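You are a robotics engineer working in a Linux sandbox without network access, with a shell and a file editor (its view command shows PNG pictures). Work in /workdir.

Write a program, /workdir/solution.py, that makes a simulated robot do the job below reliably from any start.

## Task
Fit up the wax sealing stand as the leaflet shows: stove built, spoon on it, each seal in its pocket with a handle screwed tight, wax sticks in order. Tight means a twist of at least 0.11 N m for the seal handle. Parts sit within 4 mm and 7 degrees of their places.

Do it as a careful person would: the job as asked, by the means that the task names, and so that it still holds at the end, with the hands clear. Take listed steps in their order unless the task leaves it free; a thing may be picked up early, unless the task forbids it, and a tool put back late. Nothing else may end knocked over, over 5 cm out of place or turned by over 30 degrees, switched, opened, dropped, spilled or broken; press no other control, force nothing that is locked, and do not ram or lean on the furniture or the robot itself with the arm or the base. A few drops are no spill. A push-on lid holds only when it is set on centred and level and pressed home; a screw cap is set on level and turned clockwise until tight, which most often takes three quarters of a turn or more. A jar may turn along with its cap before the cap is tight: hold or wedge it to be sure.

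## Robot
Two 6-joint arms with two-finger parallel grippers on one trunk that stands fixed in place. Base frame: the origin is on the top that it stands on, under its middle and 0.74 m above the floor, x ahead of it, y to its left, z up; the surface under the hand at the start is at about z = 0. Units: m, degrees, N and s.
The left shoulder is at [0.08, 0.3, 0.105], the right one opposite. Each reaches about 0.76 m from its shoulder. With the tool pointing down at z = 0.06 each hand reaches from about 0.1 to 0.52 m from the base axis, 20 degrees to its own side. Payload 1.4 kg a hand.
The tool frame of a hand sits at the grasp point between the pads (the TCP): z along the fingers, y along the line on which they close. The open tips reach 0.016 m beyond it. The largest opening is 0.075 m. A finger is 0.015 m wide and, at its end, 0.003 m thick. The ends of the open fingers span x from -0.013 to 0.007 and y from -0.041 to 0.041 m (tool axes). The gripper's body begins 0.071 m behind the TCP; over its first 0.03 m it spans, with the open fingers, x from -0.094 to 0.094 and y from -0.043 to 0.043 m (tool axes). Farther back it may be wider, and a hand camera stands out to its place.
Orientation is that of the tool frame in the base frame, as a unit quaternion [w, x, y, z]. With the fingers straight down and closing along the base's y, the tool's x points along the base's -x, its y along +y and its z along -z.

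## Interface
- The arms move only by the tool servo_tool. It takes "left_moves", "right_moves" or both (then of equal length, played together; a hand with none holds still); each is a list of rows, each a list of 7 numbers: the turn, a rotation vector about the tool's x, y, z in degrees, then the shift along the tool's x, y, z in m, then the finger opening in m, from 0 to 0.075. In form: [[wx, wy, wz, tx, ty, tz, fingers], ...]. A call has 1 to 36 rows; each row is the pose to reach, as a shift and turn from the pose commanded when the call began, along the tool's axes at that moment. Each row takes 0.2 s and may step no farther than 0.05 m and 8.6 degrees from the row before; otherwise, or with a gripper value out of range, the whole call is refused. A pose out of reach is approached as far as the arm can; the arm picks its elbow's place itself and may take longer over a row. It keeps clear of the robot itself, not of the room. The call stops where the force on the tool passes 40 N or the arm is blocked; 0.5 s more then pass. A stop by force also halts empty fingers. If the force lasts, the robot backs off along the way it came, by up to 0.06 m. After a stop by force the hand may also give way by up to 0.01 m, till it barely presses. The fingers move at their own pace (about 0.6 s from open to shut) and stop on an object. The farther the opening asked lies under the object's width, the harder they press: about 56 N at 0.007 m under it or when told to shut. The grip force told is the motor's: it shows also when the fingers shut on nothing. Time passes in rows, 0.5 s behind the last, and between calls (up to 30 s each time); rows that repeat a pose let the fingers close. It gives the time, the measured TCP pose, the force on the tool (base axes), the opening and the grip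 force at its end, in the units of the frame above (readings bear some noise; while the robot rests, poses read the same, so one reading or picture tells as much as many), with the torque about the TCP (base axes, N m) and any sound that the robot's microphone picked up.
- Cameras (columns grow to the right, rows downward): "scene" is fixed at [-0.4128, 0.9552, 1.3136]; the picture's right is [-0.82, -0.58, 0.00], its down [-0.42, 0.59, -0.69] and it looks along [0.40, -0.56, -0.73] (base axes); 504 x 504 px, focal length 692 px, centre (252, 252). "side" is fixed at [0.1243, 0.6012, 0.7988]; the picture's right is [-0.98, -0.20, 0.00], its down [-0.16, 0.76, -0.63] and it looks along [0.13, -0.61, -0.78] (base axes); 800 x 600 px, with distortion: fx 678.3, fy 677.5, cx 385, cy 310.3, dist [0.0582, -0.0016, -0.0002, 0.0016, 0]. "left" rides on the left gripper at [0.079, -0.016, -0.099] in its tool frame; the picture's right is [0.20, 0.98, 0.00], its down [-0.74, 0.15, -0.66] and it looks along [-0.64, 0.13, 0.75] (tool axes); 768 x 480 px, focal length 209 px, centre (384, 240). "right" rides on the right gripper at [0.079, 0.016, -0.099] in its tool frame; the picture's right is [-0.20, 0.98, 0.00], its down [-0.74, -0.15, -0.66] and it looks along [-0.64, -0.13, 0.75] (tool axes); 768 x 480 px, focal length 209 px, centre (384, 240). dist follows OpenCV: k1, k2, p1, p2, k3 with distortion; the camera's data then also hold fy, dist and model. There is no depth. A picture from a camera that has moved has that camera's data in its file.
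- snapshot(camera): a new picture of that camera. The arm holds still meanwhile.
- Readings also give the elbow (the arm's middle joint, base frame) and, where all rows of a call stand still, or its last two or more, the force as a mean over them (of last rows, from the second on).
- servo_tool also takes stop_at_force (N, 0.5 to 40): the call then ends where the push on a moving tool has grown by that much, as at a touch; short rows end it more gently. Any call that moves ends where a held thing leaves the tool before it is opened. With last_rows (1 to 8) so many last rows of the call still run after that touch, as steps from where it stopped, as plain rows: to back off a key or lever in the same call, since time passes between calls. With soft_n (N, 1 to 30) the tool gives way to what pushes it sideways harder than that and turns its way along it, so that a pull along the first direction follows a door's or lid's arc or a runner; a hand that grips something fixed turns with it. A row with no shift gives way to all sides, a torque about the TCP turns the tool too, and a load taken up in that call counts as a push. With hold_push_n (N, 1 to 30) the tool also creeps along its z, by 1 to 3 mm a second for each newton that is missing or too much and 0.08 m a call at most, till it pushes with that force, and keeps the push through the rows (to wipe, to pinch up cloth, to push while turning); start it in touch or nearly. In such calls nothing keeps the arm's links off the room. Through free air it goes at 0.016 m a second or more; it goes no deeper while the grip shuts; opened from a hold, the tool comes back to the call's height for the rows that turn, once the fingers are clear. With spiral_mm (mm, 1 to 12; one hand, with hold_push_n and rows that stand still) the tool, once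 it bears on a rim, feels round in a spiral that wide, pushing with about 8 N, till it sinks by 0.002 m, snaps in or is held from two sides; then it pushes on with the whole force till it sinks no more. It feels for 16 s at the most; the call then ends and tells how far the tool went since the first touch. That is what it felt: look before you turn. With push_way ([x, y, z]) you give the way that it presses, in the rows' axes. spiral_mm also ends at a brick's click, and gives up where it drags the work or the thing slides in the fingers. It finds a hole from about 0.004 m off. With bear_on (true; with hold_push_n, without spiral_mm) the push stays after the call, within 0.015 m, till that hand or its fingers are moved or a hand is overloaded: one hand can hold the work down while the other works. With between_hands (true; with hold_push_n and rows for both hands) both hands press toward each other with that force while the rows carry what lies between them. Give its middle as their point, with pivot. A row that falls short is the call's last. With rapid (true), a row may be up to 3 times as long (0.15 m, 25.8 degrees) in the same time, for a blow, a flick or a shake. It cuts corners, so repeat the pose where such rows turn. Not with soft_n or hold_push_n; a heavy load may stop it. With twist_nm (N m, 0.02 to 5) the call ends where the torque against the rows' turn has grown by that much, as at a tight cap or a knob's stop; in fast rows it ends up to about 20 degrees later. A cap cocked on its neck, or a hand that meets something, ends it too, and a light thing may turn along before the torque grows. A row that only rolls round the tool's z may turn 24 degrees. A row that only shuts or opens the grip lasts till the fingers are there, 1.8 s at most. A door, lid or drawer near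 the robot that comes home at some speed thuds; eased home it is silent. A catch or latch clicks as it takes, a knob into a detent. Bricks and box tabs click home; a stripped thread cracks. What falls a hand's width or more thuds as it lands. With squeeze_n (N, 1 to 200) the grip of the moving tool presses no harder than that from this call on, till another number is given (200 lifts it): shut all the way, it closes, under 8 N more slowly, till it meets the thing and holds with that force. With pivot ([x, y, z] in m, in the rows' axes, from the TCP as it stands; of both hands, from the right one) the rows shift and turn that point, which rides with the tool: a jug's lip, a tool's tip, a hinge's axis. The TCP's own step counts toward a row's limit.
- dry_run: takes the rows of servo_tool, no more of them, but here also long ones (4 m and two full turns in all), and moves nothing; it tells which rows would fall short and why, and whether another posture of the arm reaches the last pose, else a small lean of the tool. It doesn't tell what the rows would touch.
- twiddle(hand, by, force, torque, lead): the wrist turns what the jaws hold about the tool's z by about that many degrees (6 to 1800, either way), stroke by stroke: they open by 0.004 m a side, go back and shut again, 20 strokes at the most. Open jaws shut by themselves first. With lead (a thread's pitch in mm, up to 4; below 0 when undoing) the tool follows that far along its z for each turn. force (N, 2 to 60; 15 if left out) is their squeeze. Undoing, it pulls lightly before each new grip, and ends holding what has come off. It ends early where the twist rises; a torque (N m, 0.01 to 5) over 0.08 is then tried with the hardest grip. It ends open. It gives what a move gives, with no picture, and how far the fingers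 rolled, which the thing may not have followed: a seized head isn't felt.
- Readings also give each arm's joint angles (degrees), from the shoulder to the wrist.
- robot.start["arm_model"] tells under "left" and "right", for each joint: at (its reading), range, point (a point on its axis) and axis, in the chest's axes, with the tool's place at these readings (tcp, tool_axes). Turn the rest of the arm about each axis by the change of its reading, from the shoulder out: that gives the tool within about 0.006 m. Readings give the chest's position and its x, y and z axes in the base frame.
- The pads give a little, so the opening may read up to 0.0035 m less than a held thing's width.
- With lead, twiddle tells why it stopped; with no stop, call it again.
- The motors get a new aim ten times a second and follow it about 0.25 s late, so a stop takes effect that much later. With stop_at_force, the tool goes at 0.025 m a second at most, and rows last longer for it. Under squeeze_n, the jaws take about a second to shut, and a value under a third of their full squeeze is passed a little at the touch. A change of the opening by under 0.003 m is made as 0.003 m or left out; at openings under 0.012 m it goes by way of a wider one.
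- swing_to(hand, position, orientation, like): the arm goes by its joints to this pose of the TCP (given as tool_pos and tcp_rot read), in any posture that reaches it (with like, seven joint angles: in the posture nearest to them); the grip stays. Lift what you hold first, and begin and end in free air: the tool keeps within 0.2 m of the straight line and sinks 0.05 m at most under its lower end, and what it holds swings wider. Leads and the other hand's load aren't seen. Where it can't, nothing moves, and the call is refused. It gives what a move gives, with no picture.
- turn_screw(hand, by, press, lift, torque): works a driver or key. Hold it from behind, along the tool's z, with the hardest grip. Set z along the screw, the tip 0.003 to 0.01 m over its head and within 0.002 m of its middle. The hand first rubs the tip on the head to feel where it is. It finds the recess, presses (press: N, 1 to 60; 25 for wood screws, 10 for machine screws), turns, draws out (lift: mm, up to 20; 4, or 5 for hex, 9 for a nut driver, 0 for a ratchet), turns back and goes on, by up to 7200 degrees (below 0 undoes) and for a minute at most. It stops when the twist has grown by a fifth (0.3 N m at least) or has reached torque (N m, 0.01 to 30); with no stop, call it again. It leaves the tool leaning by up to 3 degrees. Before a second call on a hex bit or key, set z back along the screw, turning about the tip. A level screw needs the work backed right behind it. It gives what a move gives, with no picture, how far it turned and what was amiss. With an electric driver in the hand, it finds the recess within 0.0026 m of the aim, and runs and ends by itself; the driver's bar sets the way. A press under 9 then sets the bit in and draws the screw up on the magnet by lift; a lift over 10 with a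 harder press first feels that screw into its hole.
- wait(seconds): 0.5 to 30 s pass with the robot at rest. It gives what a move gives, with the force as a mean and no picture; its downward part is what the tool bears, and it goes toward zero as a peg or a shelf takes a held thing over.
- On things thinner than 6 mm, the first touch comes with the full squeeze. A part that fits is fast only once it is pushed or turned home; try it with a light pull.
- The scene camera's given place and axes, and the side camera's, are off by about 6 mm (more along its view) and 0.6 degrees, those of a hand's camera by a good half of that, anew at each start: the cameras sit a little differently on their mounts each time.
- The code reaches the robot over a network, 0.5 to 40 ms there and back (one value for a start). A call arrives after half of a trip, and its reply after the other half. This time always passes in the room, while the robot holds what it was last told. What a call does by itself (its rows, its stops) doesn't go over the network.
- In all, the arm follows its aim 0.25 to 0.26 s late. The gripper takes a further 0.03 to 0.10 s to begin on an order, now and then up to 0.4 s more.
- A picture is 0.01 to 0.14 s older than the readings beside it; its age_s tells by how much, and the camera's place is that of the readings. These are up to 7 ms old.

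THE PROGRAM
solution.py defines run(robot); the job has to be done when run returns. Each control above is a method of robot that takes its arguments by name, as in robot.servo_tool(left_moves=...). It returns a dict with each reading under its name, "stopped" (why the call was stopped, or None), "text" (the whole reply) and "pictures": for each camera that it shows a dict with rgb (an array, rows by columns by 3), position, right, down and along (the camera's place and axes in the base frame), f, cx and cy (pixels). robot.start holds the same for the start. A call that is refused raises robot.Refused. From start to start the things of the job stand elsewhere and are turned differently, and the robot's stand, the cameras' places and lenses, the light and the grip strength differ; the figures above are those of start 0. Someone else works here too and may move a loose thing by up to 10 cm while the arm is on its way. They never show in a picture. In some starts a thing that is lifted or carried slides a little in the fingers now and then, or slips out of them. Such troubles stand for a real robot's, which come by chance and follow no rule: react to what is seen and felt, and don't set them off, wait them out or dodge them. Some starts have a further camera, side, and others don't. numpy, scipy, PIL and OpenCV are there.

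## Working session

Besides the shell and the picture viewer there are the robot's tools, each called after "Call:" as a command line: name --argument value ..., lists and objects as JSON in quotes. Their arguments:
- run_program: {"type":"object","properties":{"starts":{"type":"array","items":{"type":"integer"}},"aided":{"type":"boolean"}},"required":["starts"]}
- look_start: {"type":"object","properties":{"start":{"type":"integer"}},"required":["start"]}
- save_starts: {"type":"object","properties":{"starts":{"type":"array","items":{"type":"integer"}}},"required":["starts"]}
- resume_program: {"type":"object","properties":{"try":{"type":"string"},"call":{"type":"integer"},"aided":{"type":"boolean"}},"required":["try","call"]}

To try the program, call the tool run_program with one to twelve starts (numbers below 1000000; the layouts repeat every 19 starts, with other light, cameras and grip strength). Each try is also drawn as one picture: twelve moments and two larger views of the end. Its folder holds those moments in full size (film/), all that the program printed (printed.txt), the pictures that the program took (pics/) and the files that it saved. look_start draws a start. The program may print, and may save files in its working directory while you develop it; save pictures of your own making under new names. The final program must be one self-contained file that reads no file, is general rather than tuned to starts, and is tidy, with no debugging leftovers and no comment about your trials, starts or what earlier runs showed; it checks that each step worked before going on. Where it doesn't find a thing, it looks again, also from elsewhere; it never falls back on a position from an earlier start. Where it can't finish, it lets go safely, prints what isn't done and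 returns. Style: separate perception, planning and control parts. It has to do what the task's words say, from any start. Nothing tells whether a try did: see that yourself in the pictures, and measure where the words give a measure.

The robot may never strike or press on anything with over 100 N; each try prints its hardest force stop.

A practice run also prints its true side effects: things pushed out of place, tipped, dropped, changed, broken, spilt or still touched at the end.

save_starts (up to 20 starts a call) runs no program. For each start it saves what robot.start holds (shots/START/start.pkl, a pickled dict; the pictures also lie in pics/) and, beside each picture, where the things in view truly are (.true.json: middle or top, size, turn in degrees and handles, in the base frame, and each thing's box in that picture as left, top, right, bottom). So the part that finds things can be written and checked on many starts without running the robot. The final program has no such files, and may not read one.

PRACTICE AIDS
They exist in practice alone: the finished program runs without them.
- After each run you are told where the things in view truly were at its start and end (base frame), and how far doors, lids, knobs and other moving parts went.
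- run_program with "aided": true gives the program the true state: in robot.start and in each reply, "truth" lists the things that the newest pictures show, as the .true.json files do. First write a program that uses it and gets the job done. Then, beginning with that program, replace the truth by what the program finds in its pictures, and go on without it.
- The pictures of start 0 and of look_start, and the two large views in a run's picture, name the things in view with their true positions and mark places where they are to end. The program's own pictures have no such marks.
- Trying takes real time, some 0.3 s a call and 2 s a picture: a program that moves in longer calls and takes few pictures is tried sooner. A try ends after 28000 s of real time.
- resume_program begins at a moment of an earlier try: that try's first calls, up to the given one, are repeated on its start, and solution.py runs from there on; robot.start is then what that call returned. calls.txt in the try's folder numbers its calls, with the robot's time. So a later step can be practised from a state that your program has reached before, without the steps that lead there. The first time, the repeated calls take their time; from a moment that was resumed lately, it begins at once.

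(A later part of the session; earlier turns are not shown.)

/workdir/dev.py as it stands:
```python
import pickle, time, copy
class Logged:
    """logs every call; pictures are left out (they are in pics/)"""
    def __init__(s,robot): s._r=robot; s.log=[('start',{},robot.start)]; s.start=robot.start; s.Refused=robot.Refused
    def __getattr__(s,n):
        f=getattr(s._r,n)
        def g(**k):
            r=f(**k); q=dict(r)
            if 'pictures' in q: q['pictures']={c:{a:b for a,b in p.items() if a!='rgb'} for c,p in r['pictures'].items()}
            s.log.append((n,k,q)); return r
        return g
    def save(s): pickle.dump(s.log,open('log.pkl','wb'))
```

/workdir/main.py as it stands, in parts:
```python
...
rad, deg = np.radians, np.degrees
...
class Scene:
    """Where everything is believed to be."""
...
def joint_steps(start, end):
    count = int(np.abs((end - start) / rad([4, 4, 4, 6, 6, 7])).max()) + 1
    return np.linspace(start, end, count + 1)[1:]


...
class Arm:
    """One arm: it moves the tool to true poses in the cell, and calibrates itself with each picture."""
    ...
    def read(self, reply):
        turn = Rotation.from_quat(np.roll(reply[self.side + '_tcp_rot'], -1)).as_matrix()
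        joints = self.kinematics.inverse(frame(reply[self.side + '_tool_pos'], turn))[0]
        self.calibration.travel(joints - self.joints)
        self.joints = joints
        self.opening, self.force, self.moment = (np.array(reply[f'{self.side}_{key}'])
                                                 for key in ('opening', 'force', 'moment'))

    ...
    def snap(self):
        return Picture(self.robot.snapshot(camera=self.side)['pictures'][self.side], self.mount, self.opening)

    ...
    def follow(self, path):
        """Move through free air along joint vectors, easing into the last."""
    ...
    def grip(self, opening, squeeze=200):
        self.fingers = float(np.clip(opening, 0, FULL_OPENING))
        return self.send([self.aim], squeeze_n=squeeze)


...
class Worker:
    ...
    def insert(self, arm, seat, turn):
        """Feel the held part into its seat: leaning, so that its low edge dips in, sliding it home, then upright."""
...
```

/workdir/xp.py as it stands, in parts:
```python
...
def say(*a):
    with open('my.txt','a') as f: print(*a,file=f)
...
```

```bash
cd /workdir; cut -c1-150 runs/015_start0/my.txt | grep -v stroke | head -150
```

```text
reyaw 0.6318948830207889 154
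reyaw 0.7826190051705112 354
reyaw 0.5972418434089299 327
reyaw 0.6784555155544404 151
reyaw 0.7127181832327495 136
reyaw 0.7635732536818818 162
reyaw 0.6785633562957935 230
reyaw 0.7100271793696307 221
reyaw 0.7155832849416262 221
tea light left 0.77 [[-4.0, -19.0, 142.0, 46.0, 102.0, 41.0], [39.0, 26.0, 88.0, 48.0, 92.0, 8.0]]
  pick 0.03 1.0 -1.6 0.5 | -0.2 -0.2 0.3 fit 0.7 0.5 -0.0 | -0.0 0.1 0.1 90 0.49 [  0   0  27 104]
  pick 0.012 -0.1 0.3 0.9 | -0.0 0.0 0.1 fit -0.2 -0.3 -0.0 | 0.0 -0.1 -0.1 180 0.48 [ 0  0 16 97]
  pick 0 -1.2 0.3 -0.2 | 0.1 0.2 -0.1 fit 0.3 0.3 -0.0 | 0.0 -0.2 0.2 270 0.48 [ 0  0 22 92]
  gripped 0.0367 0.038
   in hand -0.6 0.0 -0.2 | -0.0 -0.7 -0.0 56 0.48
   in hand -0.2 0.0 -0.1 | -0.0 -0.4 0.0 56 0.48
   in hand 0.2 0.0 0.1 | -0.0 -0.2 -0.0 56 0.59
  hover 120.0 0.1 -0.0 -0.4 | -0.2 -0.1 -0.1 [96 35  3 45] [ 0.2  0.1 -0.4]
   in hand -0.2 0.0 -0.0 | 0.0 -0.4 -0.0 56 0.42
  felt 0.6 -0.5 -2.6 | -0.5 -0.3 -0.1 [-2.1  2.3  2. ] [ 0.2  0.1 -1.2]
  down 0.8 -0.6 -2.6 | -0.4 -0.2 -0.0 [-2.   1.5  1.5] [ 0.3  0.  -1.3]
  seated -0.7 -0.6 -0.3 | -0.6 -0.8 0.1 128 0.82 (25 39 40 y-155 t0)
stove leg left 0.78 [[23.0, -11.0, 130.0, 32.0, 93.0, 5.0], [36.0, 19.0, 96.0, 37.0, 92.0, 4.0]]
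  pick 0.03 -0.7 0.1 -0.5 | 0.1 0.1 0.1 fit 1.0 -0.1 0.0 | -0.1 0.0 0.0 62 0.59 [ 79  27  19 132]
  pick 0.012 -0.5 0.2 1.0 | -0.2 -0.4 0.1 fit 0.3 0.0 0.0 | 0.1 -0.0 0.0 124 0.61 [ 79  22  17 138]
  pick 0 0.2 0.1 0.6 | -0.1 -0.3 0.0 fit -0.0 0.0 0.0 | 0.0 -0.0 0.0 182 0.61 [ 72  15  15 136]
  gripped 0.0067 0.008
   in hand 0.1 0.1 -0.0 | -0.1 0.1 0.0 31 0.39
   in hand 0.2 0.0 -0.1 | -0.0 0.2 0.0 32 0.76
   in hand 0.0 -0.0 0.0 | 0.0 0.0 -0.0 32 0.82
  hover 120.0 0.9 -0.5 0.8 | -0.2 -0.3 0.0 [57 36  1 16] [ 0.2  0.1 -0.1]
   in hand 0.0 0.0 -0.0 | -0.0 0.0 0.0 32 0.52
  felt 0.5 -0.3 -11.7 | -0.1 0.3 -0.0 [0.9 0.  0.1] [-0.2  0.3  1.6]
  down 0.6 -0.4 -19.6 | -0.0 0.3 -0.0 [-0.1 -0.7  8. ] [-0.2  0.3  2. ]
  seated 0.1 -0.4 0.2 | -0.0 0.2 0.1 111 0.70 (47 53 54 y-105 t0)
stove leg left 0.86 [[19.0, -1.0, 122.0, 31.0, 91.0, 2.0], [41.0, 20.0, 94.0, 37.0, 87.0, -4.0]]
  pick 0.03 0.7 1.7 2.5 | -0.1 -0.3 0.1 fit 0.8 -0.1 0.0 | 0.0 0.0 0.1 62 0.65 [66 14  9 62]
  pick 0.012 0.4 -1.5 1.1 | -0.4 -0.2 -0.1 fit 0.1 0.0 -0.0 | 0.1 -0.0 0.2 124 0.63 [66 25 11 67]
  pick 0 -0.4 -1.7 -1.1 | -0.2 0.1 -0.2 fit 0.0 0.0 -0.0 | 0.0 -0.0 0.2 177 0.63 [55 13 12 70]
  pick 0 -1.5 -0.6 -2.4 | -0.1 0.3 -0.4 fit 0.1 -0.0 -0.0 | -0.0 -0.0 0.2 235 0.61 [54 12 10 70]
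  pick 0 -0.8 -0.4 -0.8 | 0.0 0.3 -0.5 fit 0.1 -0.0 -0.0 | -0.0 -0.0 0.1 294 0.62 [57 11  6 73]
  gripped 0.0067 0.008
   in hand 0.2 0.2 -0.1 | -0.1 0.1 0.0 30 0.35
   in hand -0.2 0.3 0.0 | -0.2 -0.2 0.1 30 0.75
   in hand -0.0 0.2 -0.0 | -0.1 -0.0 0.0 30 0.59
  hover 150.0 0.6 -0.2 1.2 | -0.0 -0.2 0.0 [67 33  1 55] [-0.1  0.2  1.9]
   in hand 0.0 0.0 -0.0 | -0.0 0.0 0.0 30 0.36
  felt 0.5 -0.1 -10.3 | -0.1 0.2 -0.0 [-0.3 -0.2  0.5] [-0.7  0.8  4. ]
  down 0.6 -0.2 -19.7 | -0.2 0.3 0.1 [0.  0.  5.3] [-0.6  0.8  4. ]
  seated 0.4 0.1 -0.1 | 0.5 0.0 0.1 110 0.57 (24 14 54 y-120 t0)
stove leg left 0.86 [[19.0, 9.0, 111.0, 33.0, 98.0, 15.0], [41.0, 11.0, 106.0, 35.0, 94.0, 8.0]]
  pick 0.03 0.7 1.4 1.5 | -0.4 -0.3 0.6 fit 0.4 -0.0 -0.0 | 0.1 -0.0 -0.1 62 0.70 [ 0 11 21 38]
  pick 0.012 -0.6 -1.0 0.1 | -0.1 -0.3 0.3 fit 0.1 0.1 -0.0 | 0.0 -0.0 -0.3 124 0.69 [ 0 15 17 46]
  pick 0 -0.2 -1.6 -0.2 | -0.2 -0.1 0.6 fit -0.0 0.1 -0.1 | 0.0 -0.0 -0.5 181 0.69 [ 0  3 16 44]
  pick 0 -0.5 -0.9 -0.4 | -0.2 0.1 0.7 fit 0.2 0.1 -0.1 | 0.1 -0.0 -0.7 238 0.72 [ 0  3 16 41]
  gripped 0.0067 0.008
   in hand 0.1 0.2 -0.1 | -0.1 0.1 0.0 30 0.26
   in hand -0.3 0.2 0.1 | -0.1 -0.3 0.1 30 0.79
   in hand -0.3 0.0 0.1 | -0.0 -0.3 0.0 30 0.75
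  hover 120.0 0.8 -1.1 -0.2 | -0.2 -0.3 -0.0 [77 51  8 46] [-0.6  0.7  3.7]
   in hand -0.0 -0.0 0.0 | 0.0 -0.0 -0.0 30 0.41
  felt 0.8 0.1 -8.7 | -0.2 0.2 0.2 [-0.3  0.2  1.2] [-0.7  0.8  3.5]
  down 0.9 -0.2 -19.8 | -0.1 0.3 0.1 [0.9 1.4 4.4] [-0.8  0.7  3.7]
  seated 0.3 -0.1 -0.3 | 0.0 0.4 -0.1 113 0.67 (1 54 54 y-118 t0)
stove plate left 0.98 [[72.0, -15.0, 142.0, 30.0, 107.0, 34.0], [44.0, 21.0, 87.0, 51.0, 109.0, 39.0]]
  pick 0.03 0.8 -1.2 1.1 | -0.5 0.0 0.2 fit 0.1 0.1 -0.1 | 0.1 0.1 -0.1 176 0.87 [  4   4  28 163]
  pick 0.012 0.6 -0.6 0.2 | -0.4 -0.2 0.2 fit 0.1 -0.0 -0.1 | 0.0 0.0 -0.1 352 0.86 [  0   0  25 116]
  pick 0 0.1 -0.2 1.0 | -0.1 -0.1 -0.0 fit 0.0 0.0 0.0 | 0.0 0.0 0.1 522 0.83 [ 0  0 21 88]
  gripped 0.0545 0.055
   in hand -0.1 0.1 -0.2 | -0.0 -0.0 0.0 151 0.78
   in hand 0.0 0.0 0.0 | 0.0 -0.0 -0.0 151 0.81
   in hand -0.0 0.1 0.0 | -0.0 0.1 -0.0 151 0.73
  hover 0.0 0.2 0.1 -0.1 | 0.0 0.2 0.1 [74 40  4 30] [-0.8  0.7  4.4]
   in hand -0.1 0.0 0.1 | -0.0 -0.3 -0.0 151 0.70
  felt -0.7 0.0 -7.3 | -0.0 -0.1 0.2 [1.2 0.2 2.3] [-0.9  0.9  3.8]
  down -0.2 -0.4 -7.5 | 0.2 -0.2 0.0 [-1.4  1.9  0.4] [-0.9  0.8  4.7]
  seated 0.2 -0.4 0.5 | 0.2 -0.4 -0.1 346 0.76 (24 34 85 y-90 t0)
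square seal right 0.84 [[28.0, -7.0, 132.0, 36.0, 97.0, 19.0], [38.0, 26.0, 87.0, 51.0, 101.0, 35.0]]
  pick 0.03 0.2 0.4 1.3 | 0.2 -0.1 -0.9 fit -0.1 0.0 0.0 | -0.1 0.0 1.0 87 0.78 [ 69  22   2 223]
  pick 0.012 -0.4 0.5 0.3 | 0.2 0.1 -0.0 fit -0.0 -0.0 0.0 | -0.0 0.0 0.1 174 0.78 [ 62  16   4 203]
  pick 0 -1.1 -0.1 -0.1 | 0.1 0.3 -0.1 fit -0.1 -0.0 0.0 | -0.1 0.0 0.1 257 0.78 [ 64  11   1 195]
  gripped 0.0214 0.022
   in hand -0.0 -0.1 -0.0 | 0.0 -0.1 -0.0 53 0.66
   in hand -0.0 -0.0 0.0 | 0.0 -0.0 0.0 53 0.68
   in hand 0.0 -0.0 -0.0 | -0.0 0.0 0.0 53 0.64
  hover -135.0 0.9 0.4 0.6 | -0.0 -0.0 -0.2 [54 28  6 72] [-0.7  0.7  4.2]
   in hand 0.0 -0.0 -0.0 | 0.0 0.1 0.0 53 0.46
  felt -0.5 -0.2 -7.8 | -0.0 0.1 0.4 [-0.8 -0.8  2. ] [-0.5  0.8  2.8]
  down -0.2 0.0 -7.8 | -0.1 0.1 -0.0 [-2.1 -1.8  1.1] [-0.5  0.8  3.1]
  seated 0.0 0.3 -0.1 | -0.3 -0.3 -0.6 126 0.75 (36 -39 45 y0 t0)
hexagon seal right 0.79 [[14.0, 15.0, 111.0, 25.0, 91.0, 1.0], [29.0, 9.0, 113.0, 28.0, 88.0, -3.0]]
  pick 0.03 2.6 -1.0 1.1 | 0.3 -0.7 0.6 fit -0.0 -0.1 -0.1 | -0.0 -0.1 -0.6 90 0.74 [22 20  4 73]
  pick 0.012 0.5 0.9 0.9 | 0.1 -0.3 0.6 fit 0.2 -0.1 -0.1 | -0.1 -0.1 -0.5 179 0.72 [22 13  8 82]
  pick 0 -0.1 0.6 0.4 | 0.1 -0.0 0.4 fit 0.1 -0.0 -0.1 | -0.1 -0.1 -0.3 259 0.71 [23  9  8 80]
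  gripped 0.024 0.025
   in hand 0.2 -0.1 -0.0 | 0.1 0.2 -0.0 61 0.61
   in hand 0.1 -0.1 -0.0 | 0.0 0.1 -0.1 61 0.64
   in hand 0.1 -0.0 -0.1 | -0.0 0.0 -0.0 61 0.72
  hover 150.0 0.0 0.0 0.6 | 0.0 -0.1 0.0 [67 15  4 82] [-0.7  0.8  4.2]
   in hand -0.0 -0.0 -0.0 | -0.0 -0.1 -0.0 61 0.38
  felt -0.2 -0.3 -8.0 | 0.2 0.1 -0.3 [0.  0.4 2.9] [-0.8  0.6  4.5]
  down -0.2 -0.4 -7.9 | 0.3 0.1 -0.1 [-0.1 -0.6 -0.1] [-0.7  0.7  4.2]
  seated -0.4 -0.4 -0.4 | 0.2 -0.2 0.3 123 0.66 (35 -105 45 y151 t0)
oval seal right 0.99 [[20.0, -3.0, 128.0, 52.0, 80.0, -67.0], [41.0, 18.0, 99.0, 57.0, 81.0, -50.0]]
  pick 0.03 1.4 -0.4 1.1 | 0.4 -0.4 -0.4 fit -0.1 0.1 -0.0 | -0.0 -0.0 0.3 93 0.76 [ 26   2  12 266]
  pick 0.012 -0.1 -0.5 0.8 | -0.0 -0.3 -0.0 fit 0.0 0.0 -0.0 | -0.0 -0.1 -0.1 186 0.75 [ 11   1  11 252]
  pick 0 -0.1 -0.0 0.2 | 0.0 0.1 0.1 fit 0.0 0.0 -0.0 | -0.0 -0.1 -0.1 279 0.73 [ 11   0   5 248]
  gripped 0.0187 0.02
   in hand 0.2 -0.1 -0.0 | 0.0 0.4 -0.0 56 0.59
   in hand 0.0 -0.1 -0.1 | 0.0 -0.1 -0.0 56 0.67
   in hand 0.0 0.0 0.0 | -0.0 -0.1 0.0 56 0.56
  hover -90.0 0.4 -0.5 -0.3 | -0.4 -0.0 0.1 [  5  25   3 166] [-0.7  0.7  4. ]
   in hand -0.1 0.0 -0.0 | -0.0 -0.1 0.0 56 0.41
  felt -0.3 -0.5 -7.9 | 0.5 0.1 0.1 [-1.1  0.   1.7] [-0.6  0.7  3. ]
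  down -0.1 -0.3 -8.1 | 0.2 0.1 -0.2 [-1.6 -1.5  0. ] [-0.5  0.7  2.6]
  seated 0.1 -0.4 -0.4 | 0.5 -0.3 -0.4 138 0.78 (-33 -73 45 y90 t0)
seal handle right 1.95 [[-58.0, -8.0, 150.0, 45.0, 53.0, 102.0], [39.0, 0.0, 123.0, 7.0, 96.0, 4.0]]
  pick 0.03 0.1 -0.3 -0.3 | 0.2 -0.0 -0.7 fit -0.1 0.2 -0.1 | -0.0 0.0 0.2 98 0.70 [  0  17  19 287]
  pick 0.012 1.1 -1.3 0.9 | -0.1 -0.3 0.5 fit -0.1 -0.2 -0.2 | -0.0 0.1 -0.3 196 0.72 [  0  12  16 274]
  pick 0 1.6 -4.2 0.0 | -1.0 -0.7 -0.5 fit -0.1 0.3 -0.2 | -0.1 0.1 0.5 281 0.70 [  0  13  13 275]
  pick 0 2.1 -4.0 0.7 | -0.6 -0.7 -0.6 fit -0.0 0.1 -0.2 | -0.1 0.2 0.1 367 0.69 [  0  13  14 270]
  pick 0 1.7 -4.1 1.0 | -0.8 -1.0 -0.4 fit -0.0 0.2 -0.2 | -0.1 0.2 0.1 453 0.68 [  0  13  13 276]
  gripped 0.0245 0.026
   in hand 0.2 -0.1 0.0 | 0.0 0.1 -0.0 66 0.17
   in hand 0.3 0.0 -0.0 | -0.0 0.3 0.0 66 0.15
   in hand 0.9 -0.0 -0.1 | 0.0 0.6 -0.0 66 0.29
  hover -150.0 0.6 2.4 1.1 | 0.4 -0.0 0.2 [36 21  2 29] [-0.8  0.7  4.8]
   in hand 0.5 -0.1 -0.1 | 0.1 0.3 -0.0 66 0.37
  felt 1.0 0.4 -1.4 | 0.0 0.1 -0.1 [-0.2 -0.3  3.7] [-0.8  0.6  5.7]
   in hand 0.1 -0.1 -0.0 | 0.1 0.1 -0.0 67 0.39
  hover -180.0 0.9 -0.1 -0.4 | 0.1 -0.3 -0.1 [36 30  4 23] [-0.8  0.6  5.4]
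   in hand 0.1 -0.1 -0.1 | 0.1 0.2 -0.0 66 0.48
  felt 1.9 0.9 -3.5 | 0.2 -0.4 0.0 [0.9 1.  1.4] [-0.8  0.4  5. ]
  down 1.3 0.8 -4.9 | 0.0 -0.3 0.1 [3.  2.5 0.9] [-0.7  0.4  5.6]
  seated -0.4 -0.3 0.7 | 0.0 -0.2 0.1 210 0.75 (35 -39 90 y-176 t0)
   route cost 37.6
seal handle right 2.02 [[-24.0, 40.0, 83.0, 67.0, 63.0, 37.0], [28.0, -13.0, 140.0, -7.0, 88.0, -2.0]]
  pick 0.03 0.9 -3.8 -2.4 | -0.0 0.2 -0.1 fit 0.1 0.8 -0.0 | -0.1 -0.0 -0.3 100 0.68 [  0   0  30 153]
  pick 0.012 -0.7 2.6 0.6 | 0.1 0.2 0.9 fit 0.1 -0.1 -0.0 | -0.1 -0.0 -0.6 200 0.66 [  0   0  26 141]
  pick 0 1.0 -0.4 4.8 | 0.7 -0.2 -0.6 fit -0.0 -0.0 0.0 | -0.1 -0.0 0.0 298 0.67 [  0   0  24 129]
  pick 0 1.1 -0.5 4.5 | 0.9 -0.1 -0.7 fit -0.1 -0.1 0.0 | -0.2 -0.1 0.1 394 0.68 [  0   0  25 129]
  pick 0 1.0 -0.5 4.1 | 1.2 -0.0 -0.7 fit -0.0 -0.1 0.1 | -0.3 -0.1 0.0 493 0.69 [  0   0  26 130]
  gripped 0.0247 0.026
   in hand 0.7 -0.2 -0.3 | 0.1 0.5 -0.1 71 0.62
   in hand 0.2 -0.0 0.1 | 0.0 0.1 -0.0 71 0.58
   in hand 0.0 -0.2 0.0 | 0.1 0.0 -0.0 71 0.68
  hover -150.0 0.3 -0.2 0.9 | -0.0 -0.2 0.0 [36 19  8 39] [-0.8  0.9  3.9]
   in hand -0.2 0.0 0.2 | -0.0 -0.2 0.0 71 0.65
  felt -0.3 -0.5 -4.3 | -0.1 0.4 0.0 [-0.5 -0.3  2.7] [-1.1  0.6  5.5]
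  down -0.3 -0.1 -4.2 | -0.1 0.2 -0.1 [-0.8 -0.7  3.9] [-1.   0.6  5.1]
```

View /workdir/runs/015_start0/film.png

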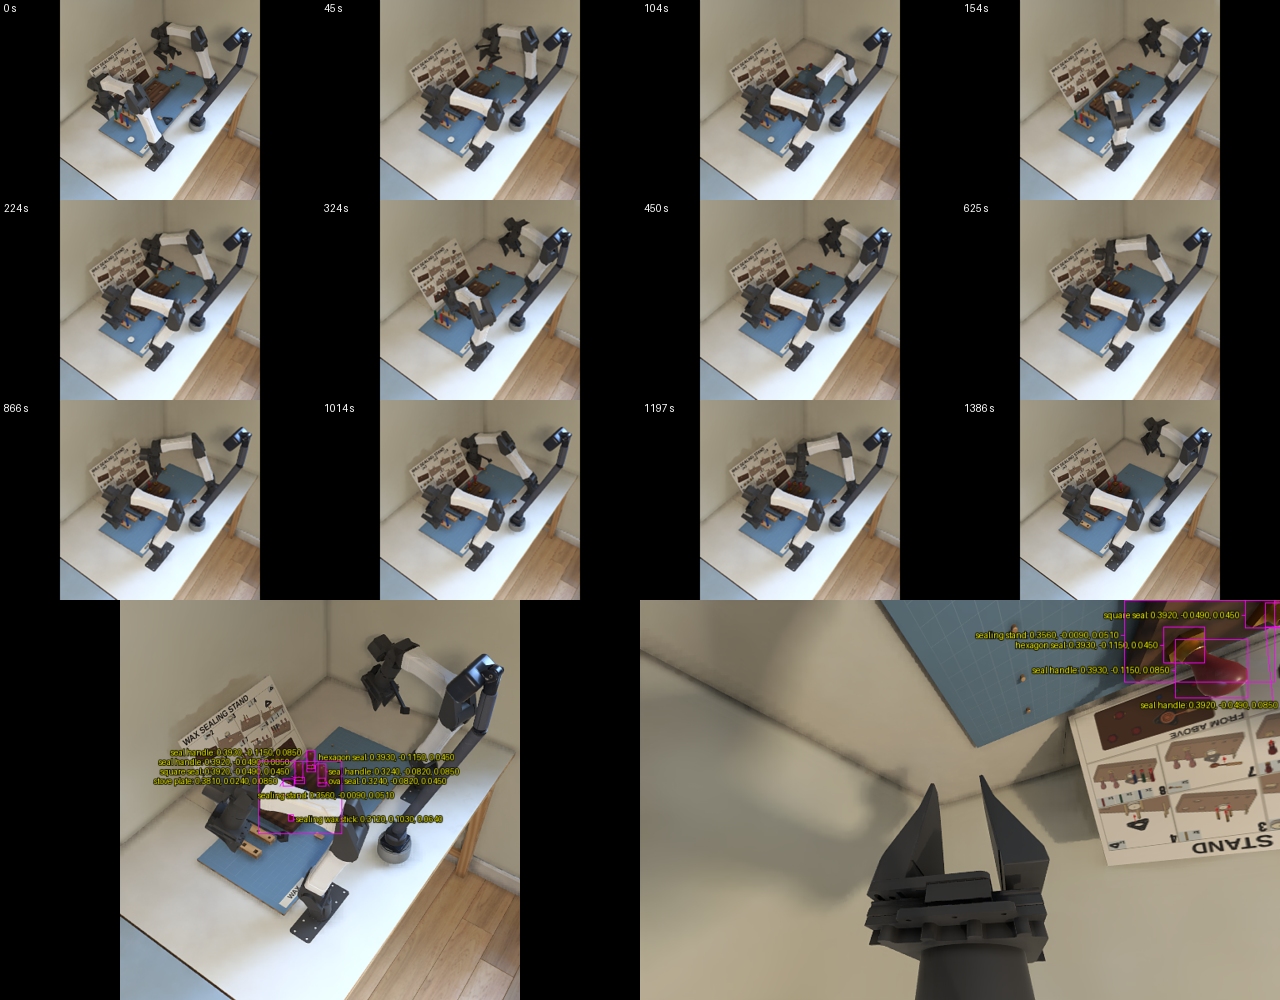

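```bash
cd /workdir; cut -c1-150 runs/015_start0/my.txt | grep -v "in hand" | sed -n '/route cost/,$p' | grep -v "  stroke " | tail -n +9; grep stroke runs/015_start0/my.txt | cut -c1-130 | tail -18; ls -l --time-style=full-iso runs/015_start0/pics/*.png | awk '{print $7,$9}' | sed 's/\.[0-9]* .*pics\// /' | awk 'NR%25==1' | tr '\n' ';'; ls runs/015_start0/pics/*.png | wc -l
```

```text
  gripped 0.0247 0.026
  hover -150.0 0.3 -0.2 0.9 | -0.0 -0.2 0.0 [36 19  8 39] [-0.8  0.9  3.9]
  felt -0.3 -0.5 -4.3 | -0.1 0.4 0.0 [-0.5 -0.3  2.7] [-1.1  0.6  5.5]
  down -0.3 -0.1 -4.2 | -0.1 0.2 -0.1 [-0.8 -0.7  3.9] [-1.   0.6  5.1]
  seated -0.2 0.3 0.8 | 0.7 -0.4 -0.1 206 0.69 (36 -105 90 y168 t0)
  strokes right 21 [[26.0, 23.0, 78.0, 75.0, 69.0, -79.0], [31.0, 23.0, 78.0, 75.0, 109.0, 75.0]]
 staging seal handle right [-140.  -335.2   17. ]
  pick 0.03 -2.2 -2.0 -2.3 | -0.0 0.8 -0.2 fit 0.5 -0.5 -0.1 | 0.1 -0.3 0.2 131 0.64 [ 0  4 26 74]
  pick 0.012 -0.8 0.7 -0.2 | -0.1 0.3 -0.2 fit 0.1 0.0 -0.1 | 0.1 -0.2 0.0 261 0.65 [ 0  1 26 64]
  pick 0 0.1 0.5 -0.5 | -0.1 0.2 0.1 fit -0.2 0.1 -0.0 | 0.0 -0.1 -0.1 387 0.63 [ 0  0 16 67]
  gripped 0.0247 0.026
seal handle right 1.34 [[37.0, -5.0, 141.0, 59.0, 109.0, -53.0], [35.0, -23.0, 146.0, -3.0, 81.0, -6.0]]
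  pick 0.03 0.1 1.4 1.2 | 0.4 -0.9 -0.2 fit 0.0 -0.8 -0.0 | 0.0 -0.0 -0.1 99 0.72 [  0   0  41 212]
  pick 0.012 0.1 -0.4 -0.7 | -0.0 -0.3 -0.3 fit -0.0 0.1 -0.0 | 0.0 -0.0 0.3 198 0.70 [  0   2  42 204]
  pick 0 -0.0 -0.4 -0.5 | -0.0 0.1 0.1 fit -0.2 -0.0 -0.0 | 0.0 -0.0 -0.1 300 0.67 [  0   3  40 199]
  gripped 0.0245 0.026
  hover -120.0 1.0 -0.8 0.1 | -0.5 -0.3 -0.3 [ 34  12   4 121] [-0.7  0.8  3. ]
  felt -0.9 -1.3 -4.2 | 0.1 -0.0 -0.0 [ 0.  -0.1  2.6] [-0.7  0.8  3.7]
  down -0.8 -1.2 -4.1 | 0.1 -0.0 -0.1 [-0.8 -1.1  1.5] [-0.7  0.8  3.8]
  seated -0.2 -0.3 0.8 | 0.6 0.2 -0.1 207 0.62 (-32 -73 90 y-135 t0)
  strokes right 21 [[36.0, 14.0, 90.0, 73.0, 69.0, -79.0], [42.0, 14.0, 90.0, 73.0, 109.0, 75.0]]
melting spoon left 1.25 [[82.0, 22.0, 101.0, 38.0, 88.0, -33.0], [32.0, 12.0, 98.0, 52.0, 77.0, -59.0]]
  pick 0.03 -0.9 -2.6 0.3 | -0.4 0.3 -0.3 fit -0.8 1.7 -0.1 | 0.0 -0.0 0.1 152 0.35 [  0  12   2 133]
  pick 0.012 2.5 0.2 0.3 | -0.2 -0.0 -0.1 fit -1.0 0.2 -0.1 | 0.1 -0.0 0.2 292 0.34 [  0  10   2 122]
  pick 0 1.7 1.2 -1.1 | -0.2 0.0 -1.1 fit -0.0 -0.6 -0.3 | 0.4 -0.2 1.0 445 0.38 [  0   3   0 107]
  pick 0 1.8 0.1 0.2 | -0.3 0.1 -1.9 fit 0.8 -0.2 -0.3 | 0.2 -0.0 1.9 602 0.63 [  0   4   0 108]
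  pick 0 0.1 -0.4 1.0 | -0.1 -0.0 -0.0 fit -0.0 -0.1 -0.1 | -0.1 0.0 0.0 754 0.63 [  0   5   0 101]
  gripped 0.0106 0.012
  hover 90.0 0.4 0.5 -0.6 | 0.2 0.2 0.3 [ 36  45  18 140] [-0.6  0.8  5.2]
  felt -1.5 2.3 -8.1 | 0.6 0.6 0.1 [ 0.1 -0.1  0.8] [-0.6  0.7  5.7]
  down -1.2 2.1 -9.1 | 0.5 -0.0 0.0 [ 2.  -0.2  3.6] [-0.6  0.7  5.7]
  seated -0.8 0.8 0.8 | 0.9 0.0 0.1 291 0.65 (23 84 88 y-89 t0)
red wax stick left 0.81 [[9.0, -6.0, 120.0, 37.0, 93.0, 6.0], [42.0, -2.0, 113.0, 47.0, 108.0, 37.0]]
  pick 0.03 2.1 -0.1 3.6 | -0.4 -0.4 0.3 fit -0.7 -0.1 -0.0 | 0.1 -0.0 0.0 77 0.59 [ 0 13 31 83]
  pick 0.012 0.6 -0.8 1.9 | -0.2 -0.2 -0.6 fit 0.1 0.2 0.1 | 0.1 -0.0 0.2 151 0.57 [ 0  9 28 82]
  pick 0 -0.5 -0.4 -0.7 | -0.4 -0.1 -2.4 fit 0.1 0.2 0.1 | 0.2 0.0 2.0 215 0.50 [ 0  4 26 89]
  gripped 0.0103 0.011
  hover 45.0 -0.1 -0.9 0.5 | -0.2 -0.2 0.1 [ 25  29  20 135] [-0.6  0.7  4.6]
  felt 0.3 -0.2 -7.9 | 0.4 0.4 0.0 [ 0.6 -1.  -0.5] [-0.6  0.8  3.9]
  down 0.1 -0.2 -19.8 | 0.3 0.1 0.1 [ 1.7 -1.6 -0.2] [-0.6  0.7  4.1]
  seated -0.5 0.2 -0.4 | 0.1 -1.1 -0.8 164 0.70 (-45 113 64 y-92 t0)
green wax stick left 0.97 [[8.0, 4.0, 111.0, 37.0, 93.0, 5.0], [48.0, 5.0, 106.0, 50.0, 110.0, 43.0]]
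  pick 0.03 1.5 0.7 -0.8 | -0.2 -0.1 -2.1 fit -0.0 0.2 0.0 | 0.3 0.0 2.0 91 0.81 [ 0  6 20 58]
  pick 0.012 0.5 -0.7 0.3 | -0.3 -0.2 -0.7 fit -0.2 0.1 0.1 | 0.1 0.0 0.6 182 0.78 [ 0 10 29 59]
  pick 0 -0.1 -0.0 0.4 | 0.0 -0.0 -0.3 fit -0.3 -0.2 0.1 | -0.1 0.0 0.2 265 0.74 [ 0  9 31 56]
  gripped 0.0101 0.011
  hover 45.0 0.2 1.3 0.6 | 0.1 0.1 -0.0 [ 12  18   7 146] [-0.7  0.7  4. ]
  felt 0.1 0.2 -7.9 | -0.0 0.3 0.1 [-0.1  0.9  1.2] [-0.7  0.8  3.8]
  down 0.3 0.2 -20.2 | -0.0 0.3 0.2 [0.2 0.9 5.1] [-0.7  0.8  3.5]
  seated -0.2 0.0 -0.7 | -0.1 -0.6 0.3 162 0.70 (-45 73 64 y-90 t0)
blue wax stick left 0.94 [[11.0, -16.0, 128.0, 40.0, 94.0, 8.0], [52.0, 12.0, 97.0, 53.0, 111.0, 47.0]]
  pick 0.03 2.0 2.0 1.5 | -0.1 -0.7 -2.0 fit -0.6 0.2 -0.0 | 0.2 -0.0 2.0 91 0.79 [  0   0  33 115]
  pick 0.012 0.1 -0.7 0.4 | -0.3 0.0 -0.4 fit 0.0 0.0 0.1 | 0.0 0.0 0.3 182 0.75 [  0  11  32 118]
  pick 0 -0.2 0.3 0.2 | -0.2 -0.1 -0.1 fit -0.1 -0.0 0.1 | -0.0 -0.0 0.1 265 0.73 [  0  10  31 119]
  gripped 0.0103 0.011
  hover 45.0 0.5 0.4 -0.4 | 0.0 -0.1 0.1 [  0  24   3 162] [-0.7  0.8  3.7]
  felt 0.4 -0.1 -9.0 | 0.2 0.4 -0.0 [0.3 0.2 0.7] [-0.9  0.8  3.7]
  down 0.3 -0.1 -20.2 | 0.1 0.2 0.0 [ 0.9 -1.1  1.5] [-0.9  0.9  3.4]
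  seated -0.4 0.1 -0.4 | -0.0 -0.4 0.9 164 0.69 (-45 33 64 y-89 t0)
   stroke 3 -0.6 0.2 0.1 | -0.1 -0.0 0.1 0.0247 0.00 [-0.6  0.8  3.9] (35 -105 88 y-73 t0)
   stroke 4 -0.4 0.0 -0.0 | 0.0 0.1 0.1 0.0247 0.03 [-0.6  0.8  3.4] (35 -105 87 y137 t0)
   stroke 5 0.1 -0.8 -0.5 | 0.0 -0.0 0.0 0.0247 0.02 [-0.6  0.8  3.2] (36 -105 87 y-14 t0)
   stroke 6 -0.2 -0.8 -0.5 | -0.1 0.2 0.1 0.0247 0.03 [-0.6  0.8  3.1] (36 -105 86 y-165 t0)
   stroke 7 0.1 -0.3 -0.2 | -0.1 -0.0 0.0 0.0247 -0.01 [-0.6  0.8  3.3] (35 -106 86 y44 t0)
   stroke 8 0.2 0.5 -0.1 | 0.1 0.2 -0.1 0.0247 0.04 [-0.5  0.8  3.2] (35 -105 85 y-106 t0)
   stroke 9 -0.6 -0.1 0.4 | -0.0 -0.0 0.0 0.0247 0.20 [-0.5  0.8  3.2] (36 -105 85 y164 t0)
  strokes right 21 [[36.0, 14.0, 90.0, 73.0, 69.0, -79.0], [42.0, 14.0, 90.0, 73.0, 109.0, 75.0]]
   stroke 0 1.6 0.1 0.8 | 0.1 -0.0 -0.2 0.0247 0.04 [-0.6  0.9  3.9] (-33 -73 89 y75 t1)
   stroke 1 0.1 -0.8 -0.8 | -0.1 -0.2 0.1 0.0247 0.04 [-0.6  0.9  3.9] (-33 -72 89 y-75 t0)
   stroke 2 1.1 -0.4 0.1 | 0.1 -0.4 0.3 0.0247 0.02 [-0.5  0.9  4. ] (-33 -73 88 y135 t1)
   stroke 3 0.1 0.1 -0.4 | 0.1 -0.2 0.1 0.0247 -0.03 [-0.5  0.9  3.6] (-34 -73 88 y-17 t1)
   stroke 4 -0.5 -0.4 0.1 | 0.1 0.3 -0.0 0.0247 0.00 [-0.5  0.9  3.8] (-33 -72 87 y-167 t0)
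   stroke 5 -0.4 -0.7 0.2 | 0.0 0.2 -0.0 0.0247 0.03 [-0.5  0.9  3.6] (-33 -72 87 y43 t0)
   stroke 6 -0.2 -0.3 -0.1 | 0.1 0.0 -0.0 0.0247 -0.01 [-0.5  0.9  3.5] (-33 -72 86 y-108 t0)
   stroke 7 -0.5 -0.7 -0.2 | -0.1 0.0 -0.0 0.0247 0.02 [-0.5  0.9  3.6] (-32 -72 86 y102 t0)
   stroke 8 -0.1 0.2 -0.5 | -0.0 0.1 -0.0 0.0247 0.02 [-0.5  0.8  4.1] (-33 -72 85 y-48 t0)
   stroke 9 0.5 -0.2 0.4 | 0.0 -0.0 -0.0 0.0247 0.20 [-0.5  0.8  4. ] (-33 -73 85 y-140 t0)
00:00:00 000_left.png;00:00:00 077_left.png;00:00:00 160_left.png;00:00:00 215_left.png;00:00:00 274_left.png;00:00:00 330_right.png;00:00:00 394_right.png;00:00:00 483_right.png;00:00:00 585_right.png;00:00:00 691_left.png;00:00:00 749_left.png;271
```

```bash
cd /workdir
cat > solution.py <<'E'
import sys,time,os; sys.path.insert(0,'/workdir')
from xp import *
@wrapped
def run(robot):
    say('begin',time.time(),os.popen('date +%T').read())
    sc=Scene();a=Arm(robot,'right',sc)
    for k in range(3):
        t=time.time();r=a.follow(joint_steps(a.joints,a.joints-(-1)**k*rad([0,16,-6,0,0,90])));t1=time.time();a.snap();t2=time.time();r2=a.grip(.075);say(r['time_s'],r2['time_s'],'%.1f %.1f %.1f'%(t1-t,t2-t1,time.time()-t2))
    say('end',time.time(),os.popen('date +%T').read())
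E
(for i in $(seq 1 30); do sleep 4; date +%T; top -bn1 | sed -n '3p;8,10p' | cut -c1-80; done > tmp/top.txt 2>&1 &)
```

```text
(no output)
```

Call:
run_program --starts '[0,1,2,3,4,5]' --aided true

```text
start 0: the program ran to its end; ended at 15 s after 9 calls; force stops 0; side effects: none; picture: runs/016_start0/film.png
truly, at the start (base frame, m): tea light middle [0.249, 0.32, 0.016], turned -78.0 degrees; stove leg middle [0.327, 0.19, 0.044], turned -90.0 degrees; stove leg middle [0.372, 0.19, 0.044], turned -90.0 degrees; stove leg middle [0.417, 0.19, 0.044], turned -90.0 degrees; stove plate middle [0.158, 0.071, 0.013], turned -123.0 degrees; melting spoon middle [0.125, -0.116, 0.011], turned -111.0 degrees; square seal middle [0.294, -0.182, 0.023], turned 8.0 degrees; hexagon seal middle [0.448, -0.206, 0.023], turned 130.0 degrees; oval seal middle [0.285, -0.228, 0.023], turned 86.0 degrees; sealing wax stick middle [0.372, 0.255, 0.054], turned -90.0 degrees; sealing wax stick middle [0.417, 0.255, 0.054], turned -90.0 degrees; sealing wax stick middle [0.327, 0.255, 0.054], turned -90.0 degrees; seal handle middle [0.424, -0.344, 0.02], turned 30.0 degrees; seal handle middle [0.47, -0.294, 0.016], turned -48.0 degrees; seal handle middle [0.265, -0.371, 0.02], turned -54.0 degrees; sealing stand middle [0.357, -0.01, 0.051], turned -90.0 degrees
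truly, at the end (base frame, m): tea light middle [0.249, 0.32, 0.016], turned -78.0 degrees; stove leg middle [0.327, 0.19, 0.044], turned -90.0 degrees; stove leg middle [0.372, 0.19, 0.044], turned -90.0 degrees; stove leg middle [0.417, 0.19, 0.044], turned -90.0 degrees; stove plate middle [0.158, 0.071, 0.013], turned -123.0 degrees; melting spoon middle [0.125, -0.116, 0.011], turned -111.0 degrees; square seal middle [0.294, -0.182, 0.023], turned 8.0 degrees; hexagon seal middle [0.448, -0.206, 0.023], turned 130.0 degrees; oval seal middle [0.285, -0.228, 0.023], turned 86.0 degrees; sealing wax stick middle [0.372, 0.255, 0.054], turned -90.0 degrees; sealing wax stick middle [0.417, 0.255, 0.054], turned -90.0 degrees; sealing wax stick middle [0.327, 0.255, 0.054], turned -90.0 degrees; seal handle middle [0.424, -0.344, 0.02], turned 30.0 degrees; seal handle middle [0.47, -0.294, 0.016], turned -48.0 degrees; seal handle middle [0.265, -0.371, 0.02], turned -54.0 degrees; sealing stand middle [0.357, -0.01, 0.051], turned -90.0 degrees

start 1: the program ran to its end; ended at 15 s after 9 calls; force stops 0; side effects: none; picture: runs/016_start1/film.png
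truly, at the start (base frame, m): tea light middle [0.244, 0.298, 0.016], turned 16.0 degrees; stove leg middle [0.377, 0.24, 0.044], turned -90.0 degrees; stove leg middle [0.422, 0.24, 0.044], turned -90.0 degrees; stove leg middle [0.467, 0.24, 0.044], turned -90.0 degrees; stove plate middle [0.169, 0.055, 0.011], turned -57.0 degrees; melting spoon middle [0.286, 0.18, 0.016], turned 105.0 degrees; square seal middle [0.492, -0.175, 0.023], turned -112.0 degrees; hexagon seal middle [0.357, -0.14, 0.023], turned -150.0 degrees; oval seal middle [0.309, -0.152, 0.023], turned 70.0 degrees; sealing wax stick middle [0.422, 0.305, 0.054], turned -90.0 degrees; sealing wax stick middle [0.467, 0.305, 0.054], turned -90.0 degrees; sealing wax stick middle [0.377, 0.305, 0.054], turned -90.0 degrees; seal handle middle [0.398, -0.285, 0.021], turned -71.0 degrees; seal handle middle [0.366, -0.186, 0.021], turned 148.0 degrees; seal handle middle [0.324, -0.204, 0.021], turned -70.0 degrees; sealing stand middle [0.407, 0.04, 0.051], turned -90.0 degrees
truly, at the end (base frame, m): tea light middle [0.244, 0.298, 0.016], turned 16.0 degrees; stove leg middle [0.377, 0.24, 0.044], turned -90.0 degrees; stove leg middle [0.422, 0.24, 0.044], turned -90.0 degrees; stove leg middle [0.467, 0.24, 0.044], turned -90.0 degrees; stove plate middle [0.169, 0.055, 0.011], turned -57.0 degrees; melting spoon middle [0.286, 0.18, 0.016], turned 105.0 degrees; square seal middle [0.492, -0.175, 0.023], turned -112.0 degrees; hexagon seal middle [0.357, -0.14, 0.023], turned -150.0 degrees; oval seal middle [0.309, -0.152, 0.023], turned 70.0 degrees; sealing wax stick middle [0.422, 0.305, 0.054], turned -90.0 degrees; sealing wax stick middle [0.467, 0.305, 0.054], turned -90.0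 degrees; sealing wax stick middle [0.377, 0.305, 0.054], turned -90.0 degrees; seal handle middle [0.398, -0.285, 0.021], turned -71.0 degrees; seal handle middle [0.366, -0.186, 0.021], turned 148.0 degrees; seal handle middle [0.324, -0.204, 0.021], turned -70.0 degrees; sealing stand middle [0.407, 0.04, 0.051], turned -90.0 degrees

start 2: the program ran to its end; ended at 15 s after 9 calls; force stops 0; side effects: none; picture: runs/016_start2/film.png
truly, at the start (base frame, m): tea light middle [0.281, 0.291, 0.016], turned -112.0 degrees; stove leg middle [0.377, 0.24, 0.044], turned -90.0 degrees; stove leg middle [0.422, 0.24, 0.044], turned -90.0 degrees; stove leg middle [0.467, 0.24, 0.044], turned -90.0 degrees; stove plate middle [0.271, -0.162, 0.013], turned -65.0 degrees; melting spoon middle [0.199, 0.233, 0.015], turned 65.0 degrees; square seal middle [0.475, -0.136, 0.023], turned 170.0 degrees; hexagon seal middle [0.293, -0.081, 0.023], turned 64.0 degrees; oval seal middle [0.351, -0.143, 0.023], turned -19.0 degrees; sealing wax stick middle [0.422, 0.305, 0.054], turned -90.0 degrees; sealing wax stick middle [0.467, 0.305, 0.054], turned -90.0 degrees; sealing wax stick middle [0.377, 0.305, 0.054], turned -90.0 degrees; seal handle middle [0.396, -0.266, 0.02], turned 25.0 degrees; seal handle middle [0.323, -0.289, 0.02], turned -52.0 degrees; seal handle middle [0.368, -0.2, 0.02], turned 5.0 degrees; sealing stand middle [0.407, 0.04, 0.051], turned -90.0 degrees
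truly, at the end (base frame, m): tea light middle [0.281, 0.291, 0.016], turned -112.0 degrees; stove leg middle [0.377, 0.24, 0.044], turned -90.0 degrees; stove leg middle [0.422, 0.24, 0.044], turned -90.0 degrees; stove leg middle [0.467, 0.24, 0.044], turned -90.0 degrees; stove plate middle [0.271, -0.162, 0.013], turned -65.0 degrees; melting spoon middle [0.199, 0.233, 0.015], turned 65.0 degrees; square seal middle [0.475, -0.136, 0.023], turned 170.0 degrees; hexagon seal middle [0.293, -0.081, 0.023], turned 64.0 degrees; oval seal middle [0.351, -0.143, 0.023], turned -19.0 degrees; sealing wax stick middle [0.422, 0.305, 0.054], turned -90.0 degrees; sealing wax stick middle [0.467, 0.305, 0.054], turned -90.0 degrees; sealing wax stick middle [0.377, 0.305, 0.054], turned -90.0 degrees; seal handle middle [0.396, -0.266, 0.02], turned 25.0 degrees; seal handle middle [0.323, -0.289, 0.02], turned -52.0 degrees; seal handle middle [0.368, -0.2, 0.02], turned 5.0 degrees; sealing stand middle [0.407, 0.04, 0.051], turned -90.0 degrees

start 3: the program ran to its end; ended at 15 s after 9 calls; force stops 0; side effects: none; picture: runs/016_start3/film.png
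truly, at the start (base frame, m): tea light middle [0.183, 0.124, 0.016], turned -130.0 degrees; stove leg middle [0.377, 0.14, 0.044], turned -90.0 degrees; stove leg middle [0.422, 0.14, 0.044], turned -90.0 degrees; stove leg middle [0.467, 0.14, 0.044], turned -90.0 degrees; stove plate middle [0.192, -0.142, 0.013], turned 26.0 degrees; melting spoon middle [0.26, -0.118, 0.016], turned 91.0 degrees; square seal middle [0.501, -0.282, 0.023], turned 92.0 degrees; hexagon seal middle [0.311, -0.078, 0.023], turned -174.0 degrees; oval seal middle [0.3, -0.208, 0.023], turned -24.0 degrees; sealing wax stick middle [0.422, 0.205, 0.054], turned -90.0 degrees; sealing wax stick middle [0.467, 0.205, 0.054], turned -90.0 degrees; sealing wax stick middle [0.377, 0.205, 0.054], turned -90.0 degrees; seal handle middle [0.422, -0.315, 0.021], turned 167.0 degrees; seal handle middle [0.407, -0.395, 0.021], turned 33.0 degrees; seal handle middle [0.341, -0.411, 0.02], turned -68.0 degrees; sealing stand middle [0.407, -0.06, 0.051], turned -90.0 degrees
truly, at the end (base frame, m): tea light middle [0.183, 0.124, 0.016], turned -130.0 degrees; stove leg middle [0.377, 0.14, 0.044], turned -90.0 degrees; stove leg middle [0.422, 0.14, 0.044], turned -90.0 degrees; stove leg middle [0.467, 0.14, 0.044], turned -90.0 degrees; stove plate middle [0.192, -0.142, 0.013], turned 26.0 degrees; melting spoon middle [0.26, -0.118, 0.016], turned 91.0 degrees; square seal middle [0.501, -0.282, 0.023], turned 92.0 degrees; hexagon seal middle [0.311, -0.078, 0.023], turned -174.0 degrees; oval seal middle [0.3, -0.208, 0.023], turned -24.0 degrees; sealing wax stick middle [0.422, 0.205, 0.054], turned -90.0 degrees; sealing wax stick middle [0.467, 0.205, 0.054], turned -90.0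 degrees; sealing wax stick middle [0.377, 0.205, 0.054], turned -90.0 degrees; seal handle middle [0.422, -0.315, 0.021], turned 167.0 degrees; seal handle middle [0.407, -0.395, 0.021], turned 33.0 degrees; seal handle middle [0.341, -0.411, 0.02], turned -68.0 degrees; sealing stand middle [0.407, -0.06, 0.051], turned -90.0 degrees

start 4: the program ran to its end; ended at 15 s after 9 calls; force stops 0; side effects: none; picture: runs/016_start4/film.png
truly, at the start (base frame, m): tea light middle [0.232, 0.371, 0.016], turned -154.0 degrees; stove leg middle [0.377, 0.24, 0.044], turned -90.0 degrees; stove leg middle [0.422, 0.24, 0.044], turned -90.0 degrees; stove leg middle [0.467, 0.24, 0.044], turned -90.0 degrees; stove plate middle [0.231, 0.074, 0.013], turned -179.0 degrees; melting spoon middle [0.261, 0.18, 0.016], turned 12.0 degrees; square seal middle [0.3, -0.136, 0.023], turned 153.0 degrees; hexagon seal middle [0.487, -0.134, 0.023], turned -16.0 degrees; oval seal middle [0.299, 0.001, 0.023], turned 90.0 degrees; sealing wax stick middle [0.422, 0.305, 0.054], turned -90.0 degrees; sealing wax stick middle [0.467, 0.305, 0.054], turned -90.0 degrees; sealing wax stick middle [0.377, 0.305, 0.054], turned -90.0 degrees; seal handle middle [0.48, -0.311, 0.021], turned 112.0 degrees; seal handle middle [0.316, -0.239, 0.021], turned -94.0 degrees; seal handle middle [0.419, -0.329, 0.02], turned 88.0 degrees; sealing stand middle [0.407, 0.04, 0.051], turned -90.0 degrees
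truly, at the end (base frame, m): tea light middle [0.232, 0.371, 0.016], turned -154.0 degrees; stove leg middle [0.377, 0.24, 0.044], turned -90.0 degrees; stove leg middle [0.422, 0.24, 0.044], turned -90.0 degrees; stove leg middle [0.467, 0.24, 0.044], turned -90.0 degrees; stove plate middle [0.231, 0.074, 0.013], turned -179.0 degrees; melting spoon middle [0.261, 0.18, 0.016], turned 12.0 degrees; square seal middle [0.3, -0.136, 0.023], turned 153.0 degrees; hexagon seal middle [0.487, -0.134, 0.023], turned -16.0 degrees; oval seal middle [0.299, 0.001, 0.023], turned 90.0 degrees; sealing wax stick middle [0.422, 0.305, 0.054], turned -90.0 degrees; sealing wax stick middle [0.467, 0.305, 0.054], turned -90.0 degrees; sealing wax stick middle [0.377, 0.305, 0.054], turned -90.0 degrees; seal handle middle [0.48, -0.311, 0.021], turned 112.0 degrees; seal handle middle [0.316, -0.239, 0.021], turned -94.0 degrees; seal handle middle [0.419, -0.329, 0.02], turned 88.0 degrees; sealing stand middle [0.407, 0.04, 0.051], turned -90.0 degrees

start 5: the program ran to its end; ended at 15 s after 9 calls; force stops 0; side effects: none; picture: runs/016_start5/film.png
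truly, at the start (base frame, m): tea light middle [0.21, 0.222, 0.016], turned 115.0 degrees; stove leg middle [0.377, 0.14, 0.044], turned -90.0 degrees; stove leg middle [0.422, 0.14, 0.044], turned -90.0 degrees; stove leg middle [0.467, 0.14, 0.044], turned -90.0 degrees; stove plate middle [0.19, -0.011, 0.013], turned 125.0 degrees; melting spoon middle [0.226, 0.116, 0.015], turned 1.0 degrees; square seal middle [0.414, -0.245, 0.023], turned 16.0 degrees; hexagon seal middle [0.494, -0.279, 0.023], turned 153.0 degrees; oval seal middle [0.297, -0.13, 0.023], turned 157.0 degrees; sealing wax stick middle [0.422, 0.205, 0.054], turned -90.0 degrees; sealing wax stick middle [0.467, 0.205, 0.054], turned -90.0 degrees; sealing wax stick middle [0.377, 0.205, 0.054], turned -90.0 degrees; seal handle middle [0.536, -0.306, 0.015], turned -137.0 degrees; seal handle middle [0.558, -0.355, 0.011], turned -145.0 degrees; seal handle middle [0.339, -0.421, 0.02], turned 72.0 degrees; sealing stand middle [0.407, -0.06, 0.051], turned -90.0 degrees
truly, at the end (base frame, m): tea light middle [0.21, 0.222, 0.016], turned 115.0 degrees; stove leg middle [0.377, 0.14, 0.044], turned -90.0 degrees; stove leg middle [0.422, 0.14, 0.044], turned -90.0 degrees; stove leg middle [0.467, 0.14, 0.044], turned -90.0 degrees; stove plate middle [0.19, -0.011, 0.013], turned 125.0 degrees; melting spoon middle [0.226, 0.116, 0.015], turned 1.0 degrees; square seal middle [0.414, -0.245, 0.023], turned 16.0 degrees; hexagon seal middle [0.494, -0.279, 0.023], turned 153.0 degrees; oval seal middle [0.297, -0.13, 0.023], turned 157.0 degrees; sealing wax stick middle [0.422, 0.205, 0.054], turned -90.0 degrees; sealing wax stick middle [0.467, 0.205, 0.054], turned -90.0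 degrees; sealing wax stick middle [0.377, 0.205, 0.054], turned -90.0 degrees; seal handle middle [0.536, -0.306, 0.015], turned -137.0 degrees; seal handle middle [0.558, -0.355, 0.011], turned -145.0 degrees; seal handle middle [0.339, -0.421, 0.02], turned 72.0 degrees; sealing stand middle [0.407, -0.06, 0.051], turned -90.0 degrees
```

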